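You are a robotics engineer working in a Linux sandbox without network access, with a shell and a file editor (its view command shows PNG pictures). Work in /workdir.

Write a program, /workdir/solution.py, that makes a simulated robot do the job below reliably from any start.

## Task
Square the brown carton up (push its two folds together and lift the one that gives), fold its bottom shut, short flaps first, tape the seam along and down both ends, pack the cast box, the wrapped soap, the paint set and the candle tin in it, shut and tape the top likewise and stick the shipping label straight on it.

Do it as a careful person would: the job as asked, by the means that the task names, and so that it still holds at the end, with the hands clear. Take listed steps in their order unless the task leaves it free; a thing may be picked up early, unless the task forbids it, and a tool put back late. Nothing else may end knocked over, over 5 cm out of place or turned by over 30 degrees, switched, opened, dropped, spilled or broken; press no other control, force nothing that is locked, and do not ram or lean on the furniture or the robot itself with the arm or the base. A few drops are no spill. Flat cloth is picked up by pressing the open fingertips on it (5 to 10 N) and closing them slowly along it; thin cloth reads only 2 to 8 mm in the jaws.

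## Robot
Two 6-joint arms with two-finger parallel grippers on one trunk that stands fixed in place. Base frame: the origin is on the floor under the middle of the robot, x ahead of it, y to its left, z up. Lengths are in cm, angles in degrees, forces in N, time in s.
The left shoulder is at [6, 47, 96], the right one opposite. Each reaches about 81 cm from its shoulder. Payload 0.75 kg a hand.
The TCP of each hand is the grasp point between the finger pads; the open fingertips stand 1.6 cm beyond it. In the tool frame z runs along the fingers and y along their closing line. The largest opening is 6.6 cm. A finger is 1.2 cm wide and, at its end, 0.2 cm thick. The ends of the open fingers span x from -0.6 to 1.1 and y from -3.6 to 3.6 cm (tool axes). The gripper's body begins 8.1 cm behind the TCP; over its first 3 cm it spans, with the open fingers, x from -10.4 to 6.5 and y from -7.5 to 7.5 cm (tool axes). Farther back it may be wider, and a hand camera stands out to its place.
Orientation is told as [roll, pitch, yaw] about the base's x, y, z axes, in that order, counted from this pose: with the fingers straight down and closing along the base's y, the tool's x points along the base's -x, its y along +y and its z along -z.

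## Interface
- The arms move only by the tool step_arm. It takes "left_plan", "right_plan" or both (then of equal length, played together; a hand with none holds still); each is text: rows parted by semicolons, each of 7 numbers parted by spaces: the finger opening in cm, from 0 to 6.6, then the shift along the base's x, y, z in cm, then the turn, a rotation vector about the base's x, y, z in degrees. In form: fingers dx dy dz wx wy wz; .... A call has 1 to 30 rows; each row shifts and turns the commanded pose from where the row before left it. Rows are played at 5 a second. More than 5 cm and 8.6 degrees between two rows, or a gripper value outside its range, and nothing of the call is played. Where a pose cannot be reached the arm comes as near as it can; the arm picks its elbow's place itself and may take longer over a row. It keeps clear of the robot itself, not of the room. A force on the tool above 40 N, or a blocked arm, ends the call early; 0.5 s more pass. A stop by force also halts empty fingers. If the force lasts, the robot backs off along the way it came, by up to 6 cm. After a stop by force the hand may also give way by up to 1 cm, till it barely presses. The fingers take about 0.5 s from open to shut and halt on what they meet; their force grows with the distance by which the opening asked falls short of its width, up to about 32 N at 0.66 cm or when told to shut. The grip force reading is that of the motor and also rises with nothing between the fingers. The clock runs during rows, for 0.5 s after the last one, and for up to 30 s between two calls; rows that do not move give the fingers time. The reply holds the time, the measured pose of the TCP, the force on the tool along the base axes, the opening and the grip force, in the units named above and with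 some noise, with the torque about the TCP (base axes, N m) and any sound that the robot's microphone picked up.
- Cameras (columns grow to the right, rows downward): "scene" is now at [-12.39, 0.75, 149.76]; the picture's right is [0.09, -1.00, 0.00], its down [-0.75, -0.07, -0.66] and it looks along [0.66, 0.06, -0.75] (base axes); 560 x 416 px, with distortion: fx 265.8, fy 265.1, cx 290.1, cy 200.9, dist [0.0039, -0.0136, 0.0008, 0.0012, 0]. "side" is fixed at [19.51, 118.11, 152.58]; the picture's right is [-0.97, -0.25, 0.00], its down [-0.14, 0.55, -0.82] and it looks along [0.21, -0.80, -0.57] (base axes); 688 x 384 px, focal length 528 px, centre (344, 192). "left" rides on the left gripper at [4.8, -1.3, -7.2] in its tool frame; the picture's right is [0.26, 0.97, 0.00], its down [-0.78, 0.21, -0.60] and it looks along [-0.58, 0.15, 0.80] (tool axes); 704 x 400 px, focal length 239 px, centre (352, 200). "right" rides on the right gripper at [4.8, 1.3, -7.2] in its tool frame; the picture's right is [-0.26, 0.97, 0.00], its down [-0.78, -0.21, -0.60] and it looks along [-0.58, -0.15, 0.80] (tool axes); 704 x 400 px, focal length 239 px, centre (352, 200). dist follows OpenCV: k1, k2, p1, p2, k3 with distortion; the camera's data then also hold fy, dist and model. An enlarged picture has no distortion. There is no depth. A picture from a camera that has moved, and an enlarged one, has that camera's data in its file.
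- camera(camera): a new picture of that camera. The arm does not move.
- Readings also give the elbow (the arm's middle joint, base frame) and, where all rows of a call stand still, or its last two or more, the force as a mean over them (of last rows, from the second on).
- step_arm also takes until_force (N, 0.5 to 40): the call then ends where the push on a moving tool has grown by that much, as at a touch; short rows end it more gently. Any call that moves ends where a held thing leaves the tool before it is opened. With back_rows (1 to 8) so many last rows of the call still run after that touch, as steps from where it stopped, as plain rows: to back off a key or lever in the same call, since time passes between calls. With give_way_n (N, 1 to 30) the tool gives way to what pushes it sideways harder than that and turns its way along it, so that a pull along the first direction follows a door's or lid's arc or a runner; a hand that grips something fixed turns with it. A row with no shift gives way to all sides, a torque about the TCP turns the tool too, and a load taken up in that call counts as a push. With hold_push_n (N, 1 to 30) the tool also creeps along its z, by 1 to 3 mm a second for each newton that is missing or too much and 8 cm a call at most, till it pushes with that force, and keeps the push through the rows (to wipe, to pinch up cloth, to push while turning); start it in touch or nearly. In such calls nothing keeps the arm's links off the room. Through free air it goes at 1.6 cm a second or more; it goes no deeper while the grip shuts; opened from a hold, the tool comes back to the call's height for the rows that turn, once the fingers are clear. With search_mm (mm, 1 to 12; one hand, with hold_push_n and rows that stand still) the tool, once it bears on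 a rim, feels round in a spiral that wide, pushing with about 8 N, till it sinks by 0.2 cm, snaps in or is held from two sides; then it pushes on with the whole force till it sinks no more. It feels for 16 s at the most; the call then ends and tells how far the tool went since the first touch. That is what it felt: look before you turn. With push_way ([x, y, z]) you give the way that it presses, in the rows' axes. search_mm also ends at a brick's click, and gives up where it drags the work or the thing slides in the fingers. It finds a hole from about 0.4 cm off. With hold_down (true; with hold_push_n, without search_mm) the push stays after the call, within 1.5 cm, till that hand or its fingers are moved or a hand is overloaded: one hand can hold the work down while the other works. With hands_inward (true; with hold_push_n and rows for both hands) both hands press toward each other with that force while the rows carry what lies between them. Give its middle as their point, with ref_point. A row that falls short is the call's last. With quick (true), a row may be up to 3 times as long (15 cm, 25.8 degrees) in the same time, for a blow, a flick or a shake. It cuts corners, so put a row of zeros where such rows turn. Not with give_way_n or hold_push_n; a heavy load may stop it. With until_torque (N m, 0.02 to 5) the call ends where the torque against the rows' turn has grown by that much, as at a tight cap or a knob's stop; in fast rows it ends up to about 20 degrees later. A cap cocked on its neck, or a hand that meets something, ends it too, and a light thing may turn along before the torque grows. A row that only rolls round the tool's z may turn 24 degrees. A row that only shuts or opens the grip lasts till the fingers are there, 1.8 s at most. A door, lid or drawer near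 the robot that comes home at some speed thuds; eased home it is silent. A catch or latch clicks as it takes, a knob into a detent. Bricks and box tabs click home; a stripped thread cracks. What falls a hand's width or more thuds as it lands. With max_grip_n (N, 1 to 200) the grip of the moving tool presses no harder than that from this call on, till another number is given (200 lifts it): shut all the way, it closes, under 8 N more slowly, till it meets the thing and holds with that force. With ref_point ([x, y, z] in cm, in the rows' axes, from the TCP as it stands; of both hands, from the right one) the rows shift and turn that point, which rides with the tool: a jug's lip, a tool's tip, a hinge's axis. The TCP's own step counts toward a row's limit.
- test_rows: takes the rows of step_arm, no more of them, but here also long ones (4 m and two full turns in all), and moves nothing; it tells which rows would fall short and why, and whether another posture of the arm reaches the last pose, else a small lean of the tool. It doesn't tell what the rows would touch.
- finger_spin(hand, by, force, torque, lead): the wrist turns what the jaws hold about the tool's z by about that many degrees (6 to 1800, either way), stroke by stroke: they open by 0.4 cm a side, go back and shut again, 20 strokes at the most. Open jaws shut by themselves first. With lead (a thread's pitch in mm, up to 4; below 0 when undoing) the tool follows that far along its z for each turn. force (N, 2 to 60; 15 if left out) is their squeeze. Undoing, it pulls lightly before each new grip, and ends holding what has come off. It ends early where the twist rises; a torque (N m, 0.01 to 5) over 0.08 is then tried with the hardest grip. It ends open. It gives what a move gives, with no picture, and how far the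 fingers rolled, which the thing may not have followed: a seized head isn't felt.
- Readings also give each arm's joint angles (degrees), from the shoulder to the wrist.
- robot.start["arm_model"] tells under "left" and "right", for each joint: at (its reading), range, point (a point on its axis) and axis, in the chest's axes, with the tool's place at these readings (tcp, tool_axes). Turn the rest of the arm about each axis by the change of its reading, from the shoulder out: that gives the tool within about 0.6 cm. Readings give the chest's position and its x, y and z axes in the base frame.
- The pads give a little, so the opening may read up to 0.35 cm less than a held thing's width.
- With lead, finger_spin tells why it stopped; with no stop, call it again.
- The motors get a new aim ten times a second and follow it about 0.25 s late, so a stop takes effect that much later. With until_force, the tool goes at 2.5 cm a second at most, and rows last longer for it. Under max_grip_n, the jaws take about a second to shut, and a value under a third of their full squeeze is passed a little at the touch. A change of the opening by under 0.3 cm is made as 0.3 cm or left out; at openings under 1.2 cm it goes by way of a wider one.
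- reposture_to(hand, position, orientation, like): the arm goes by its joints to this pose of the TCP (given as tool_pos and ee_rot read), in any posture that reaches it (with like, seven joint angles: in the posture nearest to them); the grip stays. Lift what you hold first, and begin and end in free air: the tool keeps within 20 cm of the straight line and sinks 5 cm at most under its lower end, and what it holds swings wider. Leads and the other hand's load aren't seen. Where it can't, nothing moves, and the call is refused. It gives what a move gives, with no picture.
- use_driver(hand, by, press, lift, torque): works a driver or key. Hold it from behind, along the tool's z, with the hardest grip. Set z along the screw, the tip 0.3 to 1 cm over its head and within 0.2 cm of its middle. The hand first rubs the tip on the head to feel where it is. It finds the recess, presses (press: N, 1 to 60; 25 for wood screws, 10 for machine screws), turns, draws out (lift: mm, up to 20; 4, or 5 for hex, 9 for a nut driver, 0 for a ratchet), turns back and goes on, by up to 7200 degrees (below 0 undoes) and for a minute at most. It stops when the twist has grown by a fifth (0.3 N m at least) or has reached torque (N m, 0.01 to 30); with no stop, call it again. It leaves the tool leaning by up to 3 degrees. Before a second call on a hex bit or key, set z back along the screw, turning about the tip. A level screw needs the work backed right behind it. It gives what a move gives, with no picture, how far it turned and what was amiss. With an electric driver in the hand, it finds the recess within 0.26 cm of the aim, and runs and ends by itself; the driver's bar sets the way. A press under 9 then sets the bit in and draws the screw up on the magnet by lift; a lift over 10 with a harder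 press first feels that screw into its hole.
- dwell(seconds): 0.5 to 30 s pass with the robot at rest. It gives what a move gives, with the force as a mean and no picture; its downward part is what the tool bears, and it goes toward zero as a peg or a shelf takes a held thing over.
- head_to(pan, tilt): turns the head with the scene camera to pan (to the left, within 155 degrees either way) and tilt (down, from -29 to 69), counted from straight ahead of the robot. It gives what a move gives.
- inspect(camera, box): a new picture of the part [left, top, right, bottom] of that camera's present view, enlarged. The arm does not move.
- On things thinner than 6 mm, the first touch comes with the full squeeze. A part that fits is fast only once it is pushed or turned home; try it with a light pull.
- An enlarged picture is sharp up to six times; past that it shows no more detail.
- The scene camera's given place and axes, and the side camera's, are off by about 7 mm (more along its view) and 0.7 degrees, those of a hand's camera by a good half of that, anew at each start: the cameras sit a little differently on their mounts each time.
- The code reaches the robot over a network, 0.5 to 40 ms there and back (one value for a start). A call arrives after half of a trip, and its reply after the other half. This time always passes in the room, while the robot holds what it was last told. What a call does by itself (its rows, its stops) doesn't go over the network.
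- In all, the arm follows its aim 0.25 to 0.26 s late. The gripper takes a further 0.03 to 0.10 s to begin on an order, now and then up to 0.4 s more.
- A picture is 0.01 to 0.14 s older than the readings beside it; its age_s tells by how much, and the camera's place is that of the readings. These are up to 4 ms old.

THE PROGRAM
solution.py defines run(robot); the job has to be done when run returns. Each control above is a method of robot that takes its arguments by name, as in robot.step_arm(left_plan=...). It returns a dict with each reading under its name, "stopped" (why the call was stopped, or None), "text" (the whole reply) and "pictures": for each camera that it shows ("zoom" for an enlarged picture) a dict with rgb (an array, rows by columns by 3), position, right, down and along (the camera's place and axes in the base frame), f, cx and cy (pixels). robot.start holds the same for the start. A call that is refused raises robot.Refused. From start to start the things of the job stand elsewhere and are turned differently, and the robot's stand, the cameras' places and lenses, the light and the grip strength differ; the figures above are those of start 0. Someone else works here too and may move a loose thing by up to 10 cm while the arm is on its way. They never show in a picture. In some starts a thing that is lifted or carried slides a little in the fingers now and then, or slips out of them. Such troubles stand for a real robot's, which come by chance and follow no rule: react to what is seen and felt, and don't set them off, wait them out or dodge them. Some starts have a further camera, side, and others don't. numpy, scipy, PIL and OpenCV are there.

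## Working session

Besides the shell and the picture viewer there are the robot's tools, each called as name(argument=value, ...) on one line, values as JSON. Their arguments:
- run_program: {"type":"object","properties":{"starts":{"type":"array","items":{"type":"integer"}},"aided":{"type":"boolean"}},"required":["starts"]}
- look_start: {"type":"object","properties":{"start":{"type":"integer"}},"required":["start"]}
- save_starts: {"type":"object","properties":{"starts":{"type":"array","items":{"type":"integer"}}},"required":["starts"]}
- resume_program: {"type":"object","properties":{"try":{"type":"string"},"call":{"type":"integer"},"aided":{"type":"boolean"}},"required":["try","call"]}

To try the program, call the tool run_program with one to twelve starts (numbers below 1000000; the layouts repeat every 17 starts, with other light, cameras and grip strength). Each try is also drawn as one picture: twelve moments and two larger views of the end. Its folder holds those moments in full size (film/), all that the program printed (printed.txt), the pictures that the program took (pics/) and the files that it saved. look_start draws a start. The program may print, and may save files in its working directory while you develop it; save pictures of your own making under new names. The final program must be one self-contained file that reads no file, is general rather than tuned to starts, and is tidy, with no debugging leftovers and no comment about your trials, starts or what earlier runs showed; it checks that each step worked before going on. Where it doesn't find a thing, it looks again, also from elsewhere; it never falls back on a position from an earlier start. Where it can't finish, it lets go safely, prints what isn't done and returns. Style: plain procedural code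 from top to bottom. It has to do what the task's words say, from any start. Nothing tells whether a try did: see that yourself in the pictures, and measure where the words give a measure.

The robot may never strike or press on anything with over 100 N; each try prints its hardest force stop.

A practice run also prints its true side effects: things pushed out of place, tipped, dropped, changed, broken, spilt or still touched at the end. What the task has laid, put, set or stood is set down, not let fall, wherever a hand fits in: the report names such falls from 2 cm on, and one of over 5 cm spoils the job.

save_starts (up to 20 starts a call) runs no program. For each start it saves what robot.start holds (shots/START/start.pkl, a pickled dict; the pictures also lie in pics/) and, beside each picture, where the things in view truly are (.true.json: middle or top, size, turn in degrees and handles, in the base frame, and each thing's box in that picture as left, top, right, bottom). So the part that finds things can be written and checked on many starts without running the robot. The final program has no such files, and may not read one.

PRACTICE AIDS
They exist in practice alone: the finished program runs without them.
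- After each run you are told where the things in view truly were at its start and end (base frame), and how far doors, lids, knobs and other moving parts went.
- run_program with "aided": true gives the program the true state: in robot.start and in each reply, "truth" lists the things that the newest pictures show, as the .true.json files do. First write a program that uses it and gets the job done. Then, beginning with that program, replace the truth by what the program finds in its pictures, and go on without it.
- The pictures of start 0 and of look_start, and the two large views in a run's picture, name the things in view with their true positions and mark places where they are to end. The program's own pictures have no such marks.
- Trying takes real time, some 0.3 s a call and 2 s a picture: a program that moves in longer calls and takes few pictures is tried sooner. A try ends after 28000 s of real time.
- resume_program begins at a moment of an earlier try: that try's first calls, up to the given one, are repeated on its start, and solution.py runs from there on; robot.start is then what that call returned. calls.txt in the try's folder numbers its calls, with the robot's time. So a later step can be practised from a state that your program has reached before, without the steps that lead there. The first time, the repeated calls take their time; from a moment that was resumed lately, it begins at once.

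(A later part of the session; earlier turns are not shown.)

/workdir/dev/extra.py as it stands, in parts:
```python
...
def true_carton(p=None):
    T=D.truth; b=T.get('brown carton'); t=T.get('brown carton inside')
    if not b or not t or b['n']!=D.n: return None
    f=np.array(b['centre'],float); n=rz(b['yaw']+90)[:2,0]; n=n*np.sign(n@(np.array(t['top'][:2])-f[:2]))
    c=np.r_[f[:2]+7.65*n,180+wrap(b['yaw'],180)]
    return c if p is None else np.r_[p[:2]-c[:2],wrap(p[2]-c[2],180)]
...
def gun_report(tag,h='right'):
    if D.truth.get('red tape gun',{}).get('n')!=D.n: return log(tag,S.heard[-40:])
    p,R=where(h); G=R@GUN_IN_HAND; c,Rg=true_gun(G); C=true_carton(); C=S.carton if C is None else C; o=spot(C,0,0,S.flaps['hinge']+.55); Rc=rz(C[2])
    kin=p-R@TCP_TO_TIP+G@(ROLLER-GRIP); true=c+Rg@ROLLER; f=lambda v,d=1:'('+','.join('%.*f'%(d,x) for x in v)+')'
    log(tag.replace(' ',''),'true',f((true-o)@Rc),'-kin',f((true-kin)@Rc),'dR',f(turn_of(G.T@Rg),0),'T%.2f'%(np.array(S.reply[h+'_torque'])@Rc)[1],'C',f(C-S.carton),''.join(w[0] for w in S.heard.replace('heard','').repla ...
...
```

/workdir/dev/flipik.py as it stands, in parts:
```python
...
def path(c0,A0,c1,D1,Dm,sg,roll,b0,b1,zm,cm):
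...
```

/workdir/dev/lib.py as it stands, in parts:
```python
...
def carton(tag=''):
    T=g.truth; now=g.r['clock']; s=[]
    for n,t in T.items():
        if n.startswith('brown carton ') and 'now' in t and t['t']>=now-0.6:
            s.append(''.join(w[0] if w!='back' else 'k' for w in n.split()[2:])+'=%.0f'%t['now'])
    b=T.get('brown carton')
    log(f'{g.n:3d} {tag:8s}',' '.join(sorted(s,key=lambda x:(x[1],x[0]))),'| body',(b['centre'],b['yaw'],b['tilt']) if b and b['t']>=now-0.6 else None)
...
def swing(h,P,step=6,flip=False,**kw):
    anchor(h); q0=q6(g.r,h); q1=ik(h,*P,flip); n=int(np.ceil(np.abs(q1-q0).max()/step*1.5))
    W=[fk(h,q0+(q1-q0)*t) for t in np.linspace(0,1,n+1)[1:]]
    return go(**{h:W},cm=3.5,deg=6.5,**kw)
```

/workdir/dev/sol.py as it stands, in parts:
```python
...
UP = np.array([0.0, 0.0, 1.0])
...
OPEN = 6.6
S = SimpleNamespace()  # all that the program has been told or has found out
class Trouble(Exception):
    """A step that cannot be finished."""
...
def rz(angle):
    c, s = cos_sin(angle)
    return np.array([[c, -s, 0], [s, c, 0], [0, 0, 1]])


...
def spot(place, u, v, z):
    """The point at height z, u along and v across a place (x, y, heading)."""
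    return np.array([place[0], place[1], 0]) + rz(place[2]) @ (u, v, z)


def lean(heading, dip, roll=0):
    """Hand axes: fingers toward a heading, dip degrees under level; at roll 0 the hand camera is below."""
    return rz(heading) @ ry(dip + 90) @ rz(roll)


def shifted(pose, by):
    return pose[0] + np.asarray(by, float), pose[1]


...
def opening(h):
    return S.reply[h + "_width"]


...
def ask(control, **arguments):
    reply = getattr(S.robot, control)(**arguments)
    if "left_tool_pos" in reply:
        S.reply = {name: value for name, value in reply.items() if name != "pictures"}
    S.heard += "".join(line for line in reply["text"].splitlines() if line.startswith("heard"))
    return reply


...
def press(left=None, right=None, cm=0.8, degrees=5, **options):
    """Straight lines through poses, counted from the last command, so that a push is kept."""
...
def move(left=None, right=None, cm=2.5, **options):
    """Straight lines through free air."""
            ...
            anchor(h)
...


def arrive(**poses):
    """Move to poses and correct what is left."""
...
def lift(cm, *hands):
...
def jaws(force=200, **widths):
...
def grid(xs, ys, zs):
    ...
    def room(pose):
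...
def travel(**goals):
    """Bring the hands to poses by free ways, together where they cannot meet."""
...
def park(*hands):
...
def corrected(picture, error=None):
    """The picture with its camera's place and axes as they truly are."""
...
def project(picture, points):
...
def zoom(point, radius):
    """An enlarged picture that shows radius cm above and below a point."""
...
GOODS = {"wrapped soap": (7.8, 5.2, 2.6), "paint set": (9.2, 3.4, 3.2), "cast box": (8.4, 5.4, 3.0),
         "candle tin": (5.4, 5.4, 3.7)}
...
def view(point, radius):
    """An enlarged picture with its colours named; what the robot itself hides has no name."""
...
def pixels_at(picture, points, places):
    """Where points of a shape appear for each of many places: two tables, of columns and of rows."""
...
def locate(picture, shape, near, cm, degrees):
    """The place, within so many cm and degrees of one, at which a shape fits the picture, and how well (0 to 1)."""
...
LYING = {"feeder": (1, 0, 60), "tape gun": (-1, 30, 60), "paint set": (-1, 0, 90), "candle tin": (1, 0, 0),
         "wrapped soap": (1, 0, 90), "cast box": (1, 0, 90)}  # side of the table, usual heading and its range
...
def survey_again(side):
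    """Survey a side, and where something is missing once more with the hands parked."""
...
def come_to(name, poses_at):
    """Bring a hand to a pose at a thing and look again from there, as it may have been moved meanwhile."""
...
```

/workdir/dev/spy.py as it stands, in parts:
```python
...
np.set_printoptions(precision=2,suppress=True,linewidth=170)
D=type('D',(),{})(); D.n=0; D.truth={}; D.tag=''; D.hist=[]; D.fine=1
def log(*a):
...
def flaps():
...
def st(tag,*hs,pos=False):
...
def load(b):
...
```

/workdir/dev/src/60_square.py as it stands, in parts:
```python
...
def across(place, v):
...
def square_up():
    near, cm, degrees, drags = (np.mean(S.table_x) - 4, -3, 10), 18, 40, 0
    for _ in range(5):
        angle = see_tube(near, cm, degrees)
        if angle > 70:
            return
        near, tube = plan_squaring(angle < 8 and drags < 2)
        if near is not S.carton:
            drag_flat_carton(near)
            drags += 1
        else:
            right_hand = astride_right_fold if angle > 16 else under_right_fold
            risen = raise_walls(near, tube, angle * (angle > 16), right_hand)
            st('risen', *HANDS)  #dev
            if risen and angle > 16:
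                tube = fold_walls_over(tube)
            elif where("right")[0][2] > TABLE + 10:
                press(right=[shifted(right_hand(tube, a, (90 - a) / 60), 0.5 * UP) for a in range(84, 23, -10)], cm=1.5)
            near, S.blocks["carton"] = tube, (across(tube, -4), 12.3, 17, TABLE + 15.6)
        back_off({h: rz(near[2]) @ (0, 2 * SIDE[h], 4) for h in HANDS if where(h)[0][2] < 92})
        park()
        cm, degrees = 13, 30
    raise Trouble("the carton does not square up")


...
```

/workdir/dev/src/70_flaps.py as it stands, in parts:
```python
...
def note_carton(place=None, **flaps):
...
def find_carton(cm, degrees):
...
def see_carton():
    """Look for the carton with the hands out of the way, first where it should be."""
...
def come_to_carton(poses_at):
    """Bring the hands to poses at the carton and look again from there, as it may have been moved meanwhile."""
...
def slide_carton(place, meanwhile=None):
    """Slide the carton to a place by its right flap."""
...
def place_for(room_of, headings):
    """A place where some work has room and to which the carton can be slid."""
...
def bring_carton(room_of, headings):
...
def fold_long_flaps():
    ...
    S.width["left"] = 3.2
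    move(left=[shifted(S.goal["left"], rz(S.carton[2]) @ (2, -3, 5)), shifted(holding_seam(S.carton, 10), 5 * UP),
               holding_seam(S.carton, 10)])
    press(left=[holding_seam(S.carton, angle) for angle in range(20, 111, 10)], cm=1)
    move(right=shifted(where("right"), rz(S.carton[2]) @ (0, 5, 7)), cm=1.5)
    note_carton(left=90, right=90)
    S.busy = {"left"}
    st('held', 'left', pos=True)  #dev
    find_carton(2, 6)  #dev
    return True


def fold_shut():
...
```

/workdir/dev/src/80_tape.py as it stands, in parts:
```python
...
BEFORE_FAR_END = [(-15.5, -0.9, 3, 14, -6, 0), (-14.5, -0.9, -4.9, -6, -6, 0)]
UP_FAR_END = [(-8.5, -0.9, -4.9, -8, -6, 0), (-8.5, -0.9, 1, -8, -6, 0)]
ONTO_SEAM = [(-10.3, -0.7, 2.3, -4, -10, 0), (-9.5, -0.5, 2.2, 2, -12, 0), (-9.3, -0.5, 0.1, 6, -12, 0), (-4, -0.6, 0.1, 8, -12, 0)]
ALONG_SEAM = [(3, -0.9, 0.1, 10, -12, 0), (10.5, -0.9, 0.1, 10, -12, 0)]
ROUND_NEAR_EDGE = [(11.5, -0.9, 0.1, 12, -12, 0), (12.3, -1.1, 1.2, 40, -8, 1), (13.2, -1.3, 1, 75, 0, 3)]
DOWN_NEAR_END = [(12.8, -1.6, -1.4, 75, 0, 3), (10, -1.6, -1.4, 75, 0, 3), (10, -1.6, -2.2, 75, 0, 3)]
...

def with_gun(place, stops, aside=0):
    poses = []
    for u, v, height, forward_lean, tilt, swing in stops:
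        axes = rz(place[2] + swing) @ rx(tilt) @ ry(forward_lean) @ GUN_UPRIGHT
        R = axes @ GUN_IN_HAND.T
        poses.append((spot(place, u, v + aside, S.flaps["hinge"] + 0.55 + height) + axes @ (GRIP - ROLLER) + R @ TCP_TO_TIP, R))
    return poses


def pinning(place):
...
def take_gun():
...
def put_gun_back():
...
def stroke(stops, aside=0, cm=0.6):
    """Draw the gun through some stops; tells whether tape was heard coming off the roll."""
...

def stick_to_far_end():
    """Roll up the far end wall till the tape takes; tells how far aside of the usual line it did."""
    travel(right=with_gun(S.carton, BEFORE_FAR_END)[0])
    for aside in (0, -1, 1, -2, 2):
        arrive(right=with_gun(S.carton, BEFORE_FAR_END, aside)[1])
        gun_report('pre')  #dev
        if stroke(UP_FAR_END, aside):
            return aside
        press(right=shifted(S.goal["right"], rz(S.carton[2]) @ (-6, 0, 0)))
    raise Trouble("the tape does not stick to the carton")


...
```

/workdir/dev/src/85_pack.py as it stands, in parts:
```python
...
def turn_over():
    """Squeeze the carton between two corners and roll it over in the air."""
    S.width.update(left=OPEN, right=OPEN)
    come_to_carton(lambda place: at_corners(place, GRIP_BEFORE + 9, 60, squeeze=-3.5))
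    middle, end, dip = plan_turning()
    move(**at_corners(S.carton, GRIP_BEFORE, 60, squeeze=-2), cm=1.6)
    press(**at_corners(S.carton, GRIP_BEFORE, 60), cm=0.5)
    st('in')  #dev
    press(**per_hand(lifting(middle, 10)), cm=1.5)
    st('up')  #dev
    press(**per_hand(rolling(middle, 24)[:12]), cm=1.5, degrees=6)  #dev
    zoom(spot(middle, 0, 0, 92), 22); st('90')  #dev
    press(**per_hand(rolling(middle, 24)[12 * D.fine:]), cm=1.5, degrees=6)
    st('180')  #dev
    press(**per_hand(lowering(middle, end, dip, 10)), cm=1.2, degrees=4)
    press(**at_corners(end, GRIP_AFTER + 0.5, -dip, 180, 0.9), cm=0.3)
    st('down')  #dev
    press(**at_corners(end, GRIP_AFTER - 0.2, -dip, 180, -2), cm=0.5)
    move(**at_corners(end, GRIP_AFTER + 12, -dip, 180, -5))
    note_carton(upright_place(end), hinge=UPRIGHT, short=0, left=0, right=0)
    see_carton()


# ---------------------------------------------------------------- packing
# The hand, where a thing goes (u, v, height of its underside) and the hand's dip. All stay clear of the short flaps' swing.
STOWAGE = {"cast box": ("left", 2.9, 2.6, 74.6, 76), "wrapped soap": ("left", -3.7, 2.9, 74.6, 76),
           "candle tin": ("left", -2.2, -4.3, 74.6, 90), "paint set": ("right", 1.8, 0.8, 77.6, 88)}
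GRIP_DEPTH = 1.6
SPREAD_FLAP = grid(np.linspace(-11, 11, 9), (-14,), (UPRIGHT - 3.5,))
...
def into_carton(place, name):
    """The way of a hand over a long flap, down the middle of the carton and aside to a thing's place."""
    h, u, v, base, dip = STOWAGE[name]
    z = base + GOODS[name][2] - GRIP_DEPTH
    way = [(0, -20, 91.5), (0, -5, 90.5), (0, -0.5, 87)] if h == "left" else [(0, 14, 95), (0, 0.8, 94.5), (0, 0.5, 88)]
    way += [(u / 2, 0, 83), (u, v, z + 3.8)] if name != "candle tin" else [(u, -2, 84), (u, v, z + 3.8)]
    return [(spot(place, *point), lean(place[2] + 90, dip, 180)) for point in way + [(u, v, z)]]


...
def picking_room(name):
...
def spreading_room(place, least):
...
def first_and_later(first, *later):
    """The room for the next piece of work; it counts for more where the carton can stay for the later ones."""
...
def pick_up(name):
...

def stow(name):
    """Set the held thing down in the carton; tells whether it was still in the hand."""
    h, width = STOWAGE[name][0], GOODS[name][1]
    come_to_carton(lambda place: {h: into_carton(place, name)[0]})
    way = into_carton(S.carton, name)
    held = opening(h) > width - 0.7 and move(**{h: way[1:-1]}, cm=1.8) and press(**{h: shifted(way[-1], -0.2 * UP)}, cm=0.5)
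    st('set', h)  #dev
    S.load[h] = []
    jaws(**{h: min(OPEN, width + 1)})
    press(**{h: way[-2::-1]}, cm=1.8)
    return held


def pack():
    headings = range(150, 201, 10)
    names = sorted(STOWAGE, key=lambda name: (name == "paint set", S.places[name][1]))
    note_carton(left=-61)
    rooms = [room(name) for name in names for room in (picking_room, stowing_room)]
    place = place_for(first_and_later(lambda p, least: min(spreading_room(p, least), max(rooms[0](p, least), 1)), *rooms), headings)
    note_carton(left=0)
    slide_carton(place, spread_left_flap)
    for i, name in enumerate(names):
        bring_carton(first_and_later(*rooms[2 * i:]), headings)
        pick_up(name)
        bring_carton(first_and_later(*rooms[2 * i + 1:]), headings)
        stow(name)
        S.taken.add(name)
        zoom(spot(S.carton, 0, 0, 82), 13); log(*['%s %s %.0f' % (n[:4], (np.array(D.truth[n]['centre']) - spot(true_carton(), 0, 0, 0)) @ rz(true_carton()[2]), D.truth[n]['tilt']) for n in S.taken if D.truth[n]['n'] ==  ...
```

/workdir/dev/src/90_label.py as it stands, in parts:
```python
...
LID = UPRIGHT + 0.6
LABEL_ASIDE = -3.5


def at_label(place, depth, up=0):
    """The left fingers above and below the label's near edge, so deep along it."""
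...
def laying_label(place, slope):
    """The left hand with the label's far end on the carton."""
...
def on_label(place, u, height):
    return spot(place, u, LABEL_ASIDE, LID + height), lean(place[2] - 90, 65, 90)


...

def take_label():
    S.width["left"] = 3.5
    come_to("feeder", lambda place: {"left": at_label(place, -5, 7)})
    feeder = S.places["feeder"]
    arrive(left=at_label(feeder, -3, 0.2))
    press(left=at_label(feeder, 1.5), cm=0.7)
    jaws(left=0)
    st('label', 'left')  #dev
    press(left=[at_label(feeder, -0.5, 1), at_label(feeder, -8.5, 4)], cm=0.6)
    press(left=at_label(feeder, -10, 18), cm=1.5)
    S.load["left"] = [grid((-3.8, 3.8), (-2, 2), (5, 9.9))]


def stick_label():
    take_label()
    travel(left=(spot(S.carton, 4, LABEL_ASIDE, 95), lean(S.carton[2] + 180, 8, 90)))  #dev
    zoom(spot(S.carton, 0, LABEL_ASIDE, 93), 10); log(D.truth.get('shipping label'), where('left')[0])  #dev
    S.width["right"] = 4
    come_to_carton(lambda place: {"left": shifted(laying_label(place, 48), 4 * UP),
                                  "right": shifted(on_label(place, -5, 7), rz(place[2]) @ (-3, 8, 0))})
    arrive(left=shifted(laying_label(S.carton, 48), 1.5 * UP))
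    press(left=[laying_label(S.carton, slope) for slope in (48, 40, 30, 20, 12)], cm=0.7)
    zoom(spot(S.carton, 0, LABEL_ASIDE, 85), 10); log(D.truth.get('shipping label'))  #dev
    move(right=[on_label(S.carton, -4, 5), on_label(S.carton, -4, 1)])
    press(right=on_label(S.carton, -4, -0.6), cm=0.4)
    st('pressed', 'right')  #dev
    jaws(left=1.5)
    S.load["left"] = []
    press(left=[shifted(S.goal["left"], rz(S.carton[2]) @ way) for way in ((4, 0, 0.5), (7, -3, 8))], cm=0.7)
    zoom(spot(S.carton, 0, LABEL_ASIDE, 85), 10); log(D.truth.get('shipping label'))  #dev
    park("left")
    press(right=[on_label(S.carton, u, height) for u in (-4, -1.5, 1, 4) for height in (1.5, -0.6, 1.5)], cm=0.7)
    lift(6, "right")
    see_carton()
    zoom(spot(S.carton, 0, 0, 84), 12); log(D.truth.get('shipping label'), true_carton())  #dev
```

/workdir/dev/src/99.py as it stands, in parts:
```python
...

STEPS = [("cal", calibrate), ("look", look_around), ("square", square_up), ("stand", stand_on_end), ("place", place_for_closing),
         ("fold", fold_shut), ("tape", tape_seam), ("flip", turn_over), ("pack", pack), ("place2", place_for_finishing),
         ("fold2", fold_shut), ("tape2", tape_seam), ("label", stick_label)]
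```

View /workdir/v/a.png

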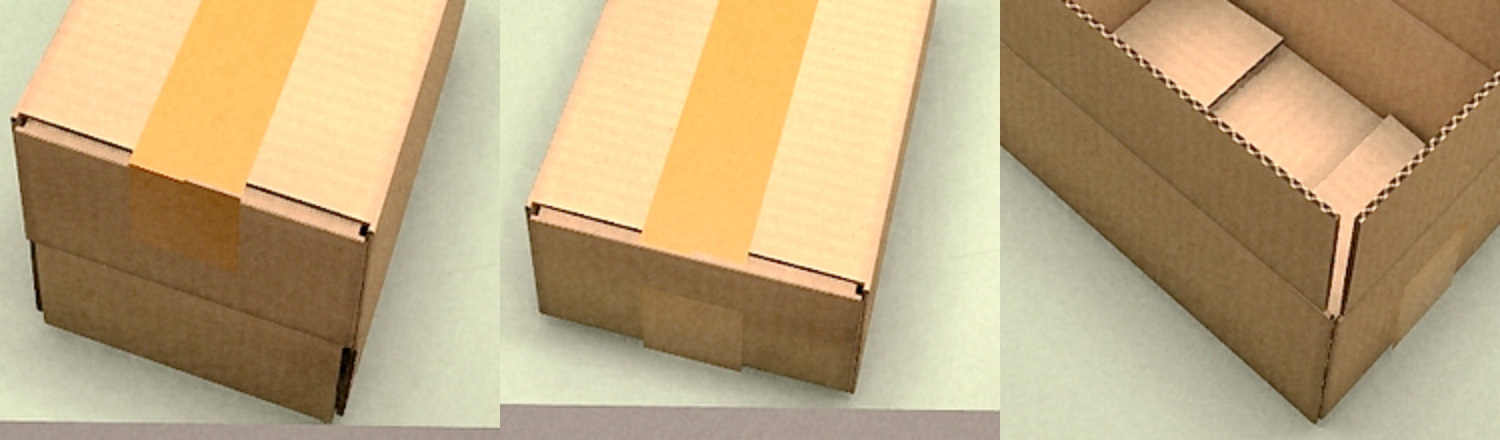

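```bash
cd /workdir; cat > /tmp/t1.py <<'E'
import sys; sys.path.insert(0,'/workdir/dev')
from world import *
np.set_printoptions(precision=2)
for f in ('078_start147/my/144_z_view-find_carton','080_start147/my/311_z_view-find_carton'):
    c=load('/workdir/runs/'+f); vars(S).update(c['S']); p=corrected(c); top=S.flaps['hinge']+0.55
    C={'078':(35.12,-3.56,160),'080':(35.28,-2.44,164.6)}[f[:3]]
    im=np.log(cv2.GaussianBlur(p['rgb'].astype(np.float32),(0,0),1.0)+4)
    def m(u,vs,z):
        px=np.float32(project(p,np.array([spot(C,u,v,z) for v in vs]))); return np.mean(cv2.remap(im,px[None,:,0],px[None,:,1],cv2.INTER_LINEAR)[0],axis=0)
    mid=np.linspace(-1.8,1.8,25); out=np.r_[-4.6:-3:12j,3:4.6:12j]
    print(f[:3]); print(np.array([m(11.3,mid,top-d)-m(11.3,out,top-d) for d in np.arange(1,9.5,0.75)]).T)
E
python3 /tmp/t1.py
```

```text
078
[[-0.    0.06  0.08  0.08  0.09  0.09  0.08  0.05 -0.01 -0.01 -0.01 -0.02]
 [-0.14 -0.07 -0.04 -0.02 -0.03 -0.   -0.01 -0.   -0.01  0.   -0.01 -0.03]
 [-0.5  -0.36 -0.31 -0.28 -0.27 -0.22 -0.22 -0.08 -0.01  0.01  0.   -0.02]]
080
[[ 0.01 -0.    0.    0.02  0.12  0.14  0.12  0.14  0.17  0.18  0.24  0.03]
 [ 0.02 -0.    0.01  0.03  0.12  0.12  0.09  0.11  0.15  0.17  0.21 -0.16]
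 [ 0.02 -0.01 -0.    0.03  0.13  0.12  0.08  0.12  0.19  0.21  0.26 -0.36]]
```

```bash
cd /workdir; python3 - <<'E'
f='/workdir/dev/src/80_tape.py'; s=open(f).read()
a=s.index('ROUND_NEAR_EDGE = '); b=s.index('\n\ndef with_gun')
s=s[:a]+'''ROUND_NEAR_EDGE = [(11.5, -0.9, 0.1, 12, -12, 0), (12.8, -1.1, 1.2, 40, -8, 1), (13.9, -1.3, 1, 75, 0, 3), (13.9, -1.5, -1.2, 75, 0, 3)]
DOWN_NEAR_END = [(10, -1.5, -1.2, 75, 0, 3), (10, -1.5, -3.8, 71, 0, 3)]
TEAR_OFF = [(14, -1.5, -3, 70, 0, 3), (15, -1, 0.6, 50, 0, 3), (16, -1, 8, 35, 0, 0)]
'''+s[b:]
a=s.index('def stick_to_far_end')
s=s[:a]+'''def stick_to_far_end(first):
    """Roll up the far end wall till the tape takes; tells how far aside of the usual line it did."""
    travel(right=with_gun(S.carton, BEFORE_FAR_END)[0])
    for aside in first + np.array([0, -1, 1, -2, 2]):
        arrive(right=with_gun(S.carton, BEFORE_FAR_END, aside)[1])
        gun_report('pre')  #dev
        if stroke(UP_FAR_END, aside, cm=0.45):
            return aside
        press(right=with_gun(S.carton, BEFORE_FAR_END, aside)[0])
    return first


def pin_carton():
    S.width["left"] = OPEN
    move(left=[shifted(pinning(S.carton), 4 * UP), shifted(pinning(S.carton), 0.8 * UP)], cm=1.8)
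    press(left=shifted(pinning(S.carton), -1.8 * UP), cm=0.7)
    st('pinned', 'left')  #dev


def tape_seam(aside):
    """With the left hand on the shut flaps, tape up the far end, along the seam and down the near end."""
    take_gun()
    aside = stick_to_far_end(aside)
    stroke(ONTO_SEAM, aside)
    if S.busy == {"left"} and opening("left") < 5:  # the left hand is still astride the seam
        lift(4, "left")
        S.width["left"] = OPEN
        move(left=(spot(S.carton, 4, -14, S.flaps["hinge"] + 7), lean(S.carton[2] + 110, 42)))
        stroke(ALONG_SEAM, aside, cm=0.9)
        pin_carton()
    else:
        stroke(ALONG_SEAM, aside, cm=0.9)
    stroke(ROUND_NEAR_EDGE, aside)
    stroke(DOWN_NEAR_END, aside, cm=0.4)
    stroke(TEAR_OFF, aside, cm=0.9)
    lift(6, "left")
    S.busy = set()
    park("left")
    put_gun_back()


def tape_seen():
    """Which spots along the seam and down the near end differ in colour from the card beside them."""
    top = S.flaps["hinge"] + 0.55
    picture = zoom(spot(S.carton, 2, 0, top - 2), 14)
    image = np.log(cv2.GaussianBlur(picture["rgb"].astype(np.float32), (0, 0), 1.5) + 4)

    def contrast(u, z):
        middle, beside = (cv2.remap(image, *pixels_at(picture, grid((u,), vs, (z,)), S.carton[None]), cv2.INTER_LINEAR)[0]
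                          for vs in (np.linspace(-1.7, 1.7, 20), np.r_[-4.8:-3.2:10j, 3.2:4.8:10j]))
        return np.linalg.norm(np.median(middle, axis=0) - np.median(beside, axis=0))

    log('  tape', np.array([contrast(u, top) for u in np.linspace(-10, 10, 11)]), np.array([contrast(11.3, top - d) for d in (1.5, 2.5, 3.5, 4.5, 5.5)]))  #dev
    return ([contrast(u, top) > 0.25 for u in np.linspace(-10, 10, 15)], [contrast(11.3, top - down) > 0.09 for down in (1.5, 2.5, 3.5)])


def shut_and_tape():
    """Fold the upper flaps shut and tape them, again where the tape has gaps."""
    along = []
    for aside in (0, -0.6, 0.6):
        if any(along):
            come_to_carton(lambda place: {"left": shifted(pinning(place), 7 * UP)})
            pin_carton()
            S.busy = {"left"}
        else:
            fold_shut()
        tape_seam(aside)
        see_carton()
        along, down = tape_seen()
        travel(right=(spot(S.carton, -14, 5, S.flaps['hinge'] + 3), lean(S.carton[2] + 180, 80, 180))); ask('camera', camera='right'); park()  #dev
        if all(along + down):
            return
    raise Trouble("the tape has gaps")


'''
open(f,'w').write(s)

f='/workdir/dev/src/70_flaps.py'; s=open(f).read()
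s=s.replace('''    find_carton(2, 6)  #dev
''','''    place, fit = find_carton(2, 6)
    if fit > 0.6:
        note_carton(place)
''')
open(f,'w').write(s)

f='/workdir/dev/src/60_square.py'; s=open(f).read()
s=s.replace("    for _ in range(5):\n        angle = see_tube","    for _ in range(7):\n        angle = see_tube")
open(f,'w').write(s)

f='/workdir/dev/src/85_pack.py'; s=open(f).read()
a=s.index('# The hand, where a thing goes'); b=s.index('GRIP_DEPTH =')
s=s[:a]+'''# The hand, where a thing goes (u, v, height of its underside) and the hand's dip. All stay clear of the short flaps' swing.
BERTHS = {"lower": ("left", 2.5, 2.5, 74.6, 76), "upper": ("left", 1.1, 2.5, 77.4, 76),
          "candle tin": ("left", 2.0, -4.3, 74.6, 90), "paint set": ("right", -3.7, 0.6, 74.6, 88)}
'''+s[b:]
s=s.replace("STOWAGE[name]","S.berths[name]")
s=s.replace('''    way += [(u / 2, 0, 83), (u, v, z + 3.8)] if name != "candle tin" else [(u, -2, 84), (u, v, z + 3.8)]
''','''    way += [(u / 2, -2 if name == "candle tin" else 0, 84), (u, v, max(z, 76.5) + 3.3)]
''')
a=s.index('def stow(name)')
s=s[:a]+'''def stow(name):
    """Set the held thing down in the carton; tells whether it was still in the hand."""
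    h, width = S.berths[name][0], GOODS[name][1]
    come_to_carton(lambda place: {h: into_carton(place, name)[0]})
    held = opening(h) > width - 0.7
    if held:
        way = into_carton(S.carton, name)
        if move(**{h: way[1:-1]}, cm=1.8):
            press(**{h: shifted(way[-1], -0.2 * UP)}, cm=0.5)
        st('set', h)  #dev
        jaws(**{h: width + 0.9})
        press(**{h: [shifted(S.goal[h], 2 * UP)] + way[-2::-1]}, cm=1.8)
    S.load[h] = []
    return held


def pack():
    """Pack the things, those near the carton first; it is slid aside where it is in a hand's way."""
    names = sorted(GOODS, key=lambda name: (name == "paint set", S.places[name][1]))
    S.berths = BERTHS | dict(zip([name for name in names if name not in BERTHS], (BERTHS["lower"], BERTHS["upper"])))
    headings = range(150, 201, 10)
    note_carton(left=-61)
    rooms = [room(name) for name in names for room in (picking_room, stowing_room)]
    place = place_for(first_and_later(lambda p, least: min(spreading_room(p, least), max(rooms[0](p, least), 1)), *rooms), headings)
    note_carton(left=0)
    slide_carton(place, spread_left_flap)
    for i, name in enumerate(names):
        for _ in range(3):
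            bring_carton(first_and_later(picking_room(name), *rooms[2 * i + 1:]), headings)
            pick_up(name)
            bring_carton(first_and_later(*rooms[2 * i + 1:]), headings)
            if stow(name):
                break
            survey_again(LYING[name][0])
        else:
            raise Trouble("the %s slips out of the fingers" % name)
        S.taken.add(name)
    park(); zoom(spot(S.carton, 0, 0, 82), 13); log(*['%s %s %.0f' % (n[:4], (np.array(D.truth[n]['centre']) - spot(true_carton(), 0, 0, 0)) @ rz(true_carton()[2]), D.truth[n]['tilt']) for n in S.taken if D.truth.get(n, {}).get('n') == D.n and true_carton() is not None])  #dev


'''
open(f,'w').write(s)

f='/workdir/dev/src/90_label.py'; s=open(f).read()
a=s.index('def take_label')
s=s[:a]+'''def take_label():
    S.width["left"] = 3.5
    come_to("feeder", lambda place: {"left": at_label(place, -6, 7)})
    come_to("feeder", lambda place: {"left": at_label(place, -4, 1)})
    feeder = S.places["feeder"]
    arrive(left=at_label(feeder, -2.5, 0.2))
    press(left=at_label(feeder, 1.5), cm=0.7)
    jaws(left=0)
    st('label', 'left')  #dev
    press(left=[at_label(feeder, -0.5, 1), at_label(feeder, -8.5, 4)], cm=0.6)
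    press(left=at_label(feeder, -10, 18), cm=1.5)
    S.load["left"] = [grid((-3.8, 3.8), (-2, 2), (5, 9.9))]


def see_label(shape, z):
    place, fit = locate(view(spot(S.carton, 0, LABEL_ASIDE, z), 11), shape, S.carton, 3, 24)
    log('  label', place - S.carton, '%.2f' % fit, D.truth.get('shipping label', {}).get('centre'), D.truth.get('shipping label', {}).get('yaw'), true_carton())  #dev
    return place - S.carton if fit > 0.5 else None


def stick_label():
    for _ in range(3):
        take_label()
        travel(left=(spot(S.carton, 4, LABEL_ASIDE, 95), lean(S.carton[2] + 180, 8, 90)))
        askew = see_label(HELD_LABEL, 93)
        if askew is not None:
            break
        jaws(left=3.5)
        S.load["left"] = []
    else:
        raise Trouble("I cannot take the label")
    S.width["right"] = 2
    come_to_carton(lambda place: {"left": shifted(laying_label(place - askew, 48), 4 * UP),
                                  "right": shifted(on_label(place, -5, 7), rz(place[2]) @ (-3, 8, 0))})
    arrive(left=shifted(laying_label(S.carton - askew, 48), 1.5 * UP))
    press(left=[laying_label(S.carton - askew, slope) for slope in (48, 40, 30, 20, 12)], cm=0.7)
    move(right=[on_label(S.carton, -3.8, 5), on_label(S.carton, -3.8, 1.3)])
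    press(right=on_label(S.carton, -3.8, 0), cm=0.4)
    st('pressed', 'right')  #dev
    jaws(left=1.5)
    S.load["left"] = []
    press(left=[shifted(S.goal["left"], rz(S.carton[2]) @ way) for way in ((4, 0, 0.5), (7, -3, 8))], cm=0.7)
    park("left")
    lift(1.5, "right")
    S.width["right"] = 3
    press(right=[on_label(across(S.carton, v), u, height) for u in (-2.8, 2.8) for v in (0, -2.5, 2.5)
                 for height in (1.6, 0, 0, 1.6)], cm=0.9)
    lift(6, "right")
    see_carton()
    askew = see_label(STUCK_LABEL, LID)
    if askew is None or abs(askew[2]) > 8:
        raise Trouble("the label does not lie straight on the carton")


'''
s=s.replace("LABEL_ASIDE = -3.5\n",'''LABEL_ASIDE = -3.2
LABEL_EDGES = (LABEL_ASIDE - 3.8, LABEL_ASIDE + 3.8)
HELD_LABEL = [("white", np.vstack([grid((u,), LABEL_EDGES, (z,)) for u, z in ((5.5, 95.3), (0, 94), (-4.9, 91.1))]))]
STUCK_LABEL = [("white", grid((-5.7, 5.7), LABEL_EDGES, (LID,)))]
''').replace("lean(place[2] - 90, 65, 90)","lean(place[2] - 90, 65)")
open(f,'w').write(s)

f='/workdir/dev/src/99.py'; s=open(f).read()
a=s.index('STEPS =')
s=s[:a]+'''STEPS = [("cal", calibrate), ("look", look_around), ("square", square_up), ("stand", stand_on_end), ("place", place_for_closing),
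         ("bottom", shut_and_tape), ("flip", turn_over), ("pack", pack), ("place2", place_for_finishing),
         ("top", shut_and_tape), ("label", stick_label)]
'''
open(f,'w').write(s)
E
sed -i 's/D.fine=1/D.fine=0/' dev/spy.py; sed -i 's/rolling(middle, 24)\[12 \* D.fine:\]/rolling(middle, 24)/; /rolling(middle, 24)\[:12\]/d; /zoom(spot(middle, 0, 0, 92), 22)/d' dev/src/85_pack.py
./build; cat > /tmp/t2.py <<'E'
import sys; sys.path.insert(0,'/workdir/dev')
from world import *
def run(f,fn):
    c=load('/workdir/runs/'+f); vars(S).update(c['S']); sol.zoom=lambda *a: corrected(c); print(f,fn(),c['truth'].get('shipping label',{}).get('centre'),S.carton)
run('080_start147/my/321_z_stick_label-drive',lambda: see_label(HELD_LABEL,93))
run('080_start147/my/340_z_stick_label-drive',lambda: see_label(STUCK_LABEL,LID))
run('080_start147/my/312_z_tape_seam-drive',lambda: see_label(HELD_LABEL,93))
run('080_start147/my/312_z_tape_seam-drive',tape_seen)
run('078_start147/my/145_z_tape_seam-drive',tape_seen)
E
python3 /tmp/t2.py | sed 's/np.True_/1/g; s/np.False_/0/g'; python3 /tmp/p1.py | cut -c1-150
```

```text
080_start147/my/321_z_stick_label-drive [-0.1  1.1 -1.1] [35.4, 1.7, 93.2] [ 35.3  -2.4 164.6]
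080_start147/my/340_z_stick_label-drive [-0.6  0.8  0.1] [35.2, 2.0, 84.0] [ 35.3  -1.9 164.3]
080_start147/my/312_z_tape_seam-drive None [55.2, 29.6, 81.5] [ 35.3  -2.4 164.6]
080_start147/my/312_z_tape_seam-drive ([1, 1, 1, 1, 1, 1, 1, 1, 1, 1, 1, 1, 1, 1, 1], [0, 0, 0]) [55.2, 29.6, 81.5] [ 35.3  -2.4 164.6]
078_start147/my/145_z_tape_seam-drive ([1, 1, 1, 1, 1, 1, 1, 1, 1, 1, 1, 1, 1, 1, 1], [1, 1, 1]) [55.2, 29.6, 81.5] [ 35.1  -3.6 160. ]
0 [42.9 10.  12. ] | [0. 0. 0.] [45.4 -1.7 12. ] 1.2 | [45.4 -1.7 12. ] 1.2 | stand [44.  -1.5 10. ] 80 1.5 t 1.1
1 [ 32.7 -12.4  29. ] | [4.8 9.4 0. ] [ 41.9 -10.9  29. ] 1.2 | [38.  -3.9 29. ] 1.1 | stand [33.  -7.5 20. ] 110 1.5 t 2.0
2 [ 36.4   4.  -12. ] | [0. 0. 0.] [ 34.5  -4.8 -12. ] -0.1 | [ 34.5  -4.8 -12. ] 1.2 | stand [33.  -4.5 10. ] 110 1.5 t 3.5
3 [ 39.5 -15.3  26. ] | [-8.   4.8  0. ] [ 36.8 -21.3   5. ] 0.1 | [ 36.1 -13.3   5. ] 0.5 | stand [31.5 -7.5 20. ] 110 1.5 t 5.2
4 [40.8  8.   0. ] | [-9.3 -2.   0. ] [31.5  0.   0. ] 0.9 | [31.5  0.   0. ] 1.2 | stand [31.5  0.   0. ] 110 1.5 t 3.0
5 [35.5 -2.5  0. ] | [0. 0. 0.] [35.5 -5.5  0. ] 1.0 | [35.5 -3.5  0. ] 1.2 | stand [33.  -1.5  0. ] 110 1.5 t 0.2
6 [35.5 -2.5  0. ] | [0. 0. 0.] [ 35.5 -11.5   0. ] 1.0 | [35.5 -3.5  0. ] 1.2 | stand [33. -3. 10.] 110 1.5 t 0.2
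7 [31.8 -5.5 -4. ] | [1.2 5.5 0. ] [32.6 -6.  -4. ] 1.2 | [32.7 -4.  -4. ] 1.2 | stand [31.5 -3.   0. ] 110 1.5 t 0.5
8 [36.1 -4.5 -7. ] | [0. 0. 0.] [ 35.4 -10.5  -7. ] 1.2 | [36.1 -4.5 -7. ] 1.2 | stand [34.5 -4.5 10. ] 110 1.5 t 0.2
9 [32.2 -0.5 12. ] | [0. 0. 0.] [32.8 -3.4  5. ] 1.2 | [32.8 -3.4  5. ] 1.2 | stand [33. -3. 10.] 110 1.5 t 0.2
10 [ 29.  -16.5  22. ] | [1. 3. 0.] [ 33.4 -21.8   5. ] 1.2 | [ 32.5 -11.9   5. ] 1.2 | stand [ 28.5 -12.    0. ] 80 1.5 t 4.7
11 [36.7  6.3  4. ] | [0. 0. 0.] [36.7  6.3  5. ] 1.2 | [36.7  6.3  5. ] 1.2 | stand [33.   1.5  0. ] 110 1.5 t 0.4
12 [35.4 -4.7 20. ] | [0. 0. 0.] [ 38.5 -13.2  20. ] 1.1 | [36.4 -7.5 20. ] 1.2 | stand [33.  -7.5 20. ] 110 1.5 t 0.2
13 [35.5 -2.5  0. ] | [0. 0. 0.] [35.5 -5.5  0. ] 1.0 | [35.5 -3.5  0. ] 1.2 | stand [33.  -1.5  0. ] 110 1.5 t 0.2
14 [31.1  1.4  1. ] | [ 0.4 -2.9  0. ] [ 31.7 -10.5   1. ] 1.2 | [31.6 -4.5  1. ] 1.2 | stand [31.5 -4.5 10. ] 110 1.5 t 0.6
15 [ 35.5 -12.5   0. ] | [0. 0. 0.] [ 35.5 -21.5   0. ] 1.0 | [ 35.5 -11.5   0. ] 1.2 | stand [33. -9. 30.] 110 1.1 t 3.0
16 [35.8  2.5 26. ] | [0. 0. 0.] [39.7 -5.6 26. ] 1.1 | [38.9 -3.8 26. ] 1.2 | stand [33. -6. 20.] 110 1.5 t 0.4
```

```bash
cd /workdir && ls dev/src && wc -l dev/src/*.py && cat build
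```

```text
10_base.py
20_camera.py
30_cal.py
40_see.py
50_plan.py
60_square.py
70_flaps.py
80_tape.py
85_pack.py
90_label.py
99.py
  321 dev/src/10_base.py
   50 dev/src/20_camera.py
   84 dev/src/30_cal.py
  265 dev/src/40_see.py
   55 dev/src/50_plan.py
  202 dev/src/60_square.py
  202 dev/src/70_flaps.py
  159 dev/src/80_tape.py
  214 dev/src/85_pack.py
   83 dev/src/90_label.py
   24 dev/src/99.py
 1659 total
#!/usr/bin/env python3
"""build [final] | build [RUN STEP] [-u LAST]; lines ending in #dev are dropped from the final"""
import sys,glob,pickle,os,re
os.chdir('/workdir'); a=sys.argv[1:]
src=''.join(open(f).read() for f in sorted(glob.glob('dev/src/*.py')))
clean=''.join(l for l in src.splitlines(True) if not l.rstrip().endswith('#dev')).rstrip()+'\n'
open('dev/sol.py','w').write(clean)
if a==['final']: open('solution.py','w').write(clean); compile(clean,'s','exec'); print('final',len(clean.splitlines()),'lines'); sys.exit()
until=None; resume=None
if '-u' in a: i=a.index('-u'); until=int(a[i+1]); a=a[:i]+a[i+2:]
if a:
    run=os.path.basename(sorted(glob.glob('runs/'+a[0]+('' if '_' in a[0] else '*')))[0]); resume=(run,int(a[1]))
    print('try',run,'call',pickle.load(open('runs/%s/ck/%02d.pkl'%resume,'rb'))['n'])
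src+='\nimport sys; sys.path.insert(0,"/workdir/dev")\nfrom spy import log,st,D,flaps,drive\nexec(open("/workdir/dev/extra.py").read())\ndef run(robot): drive(robot,globals(),%r,%r)\n'%(resume,until)
compile(src,'s','exec'); open('solution.py','w').write(src)
```

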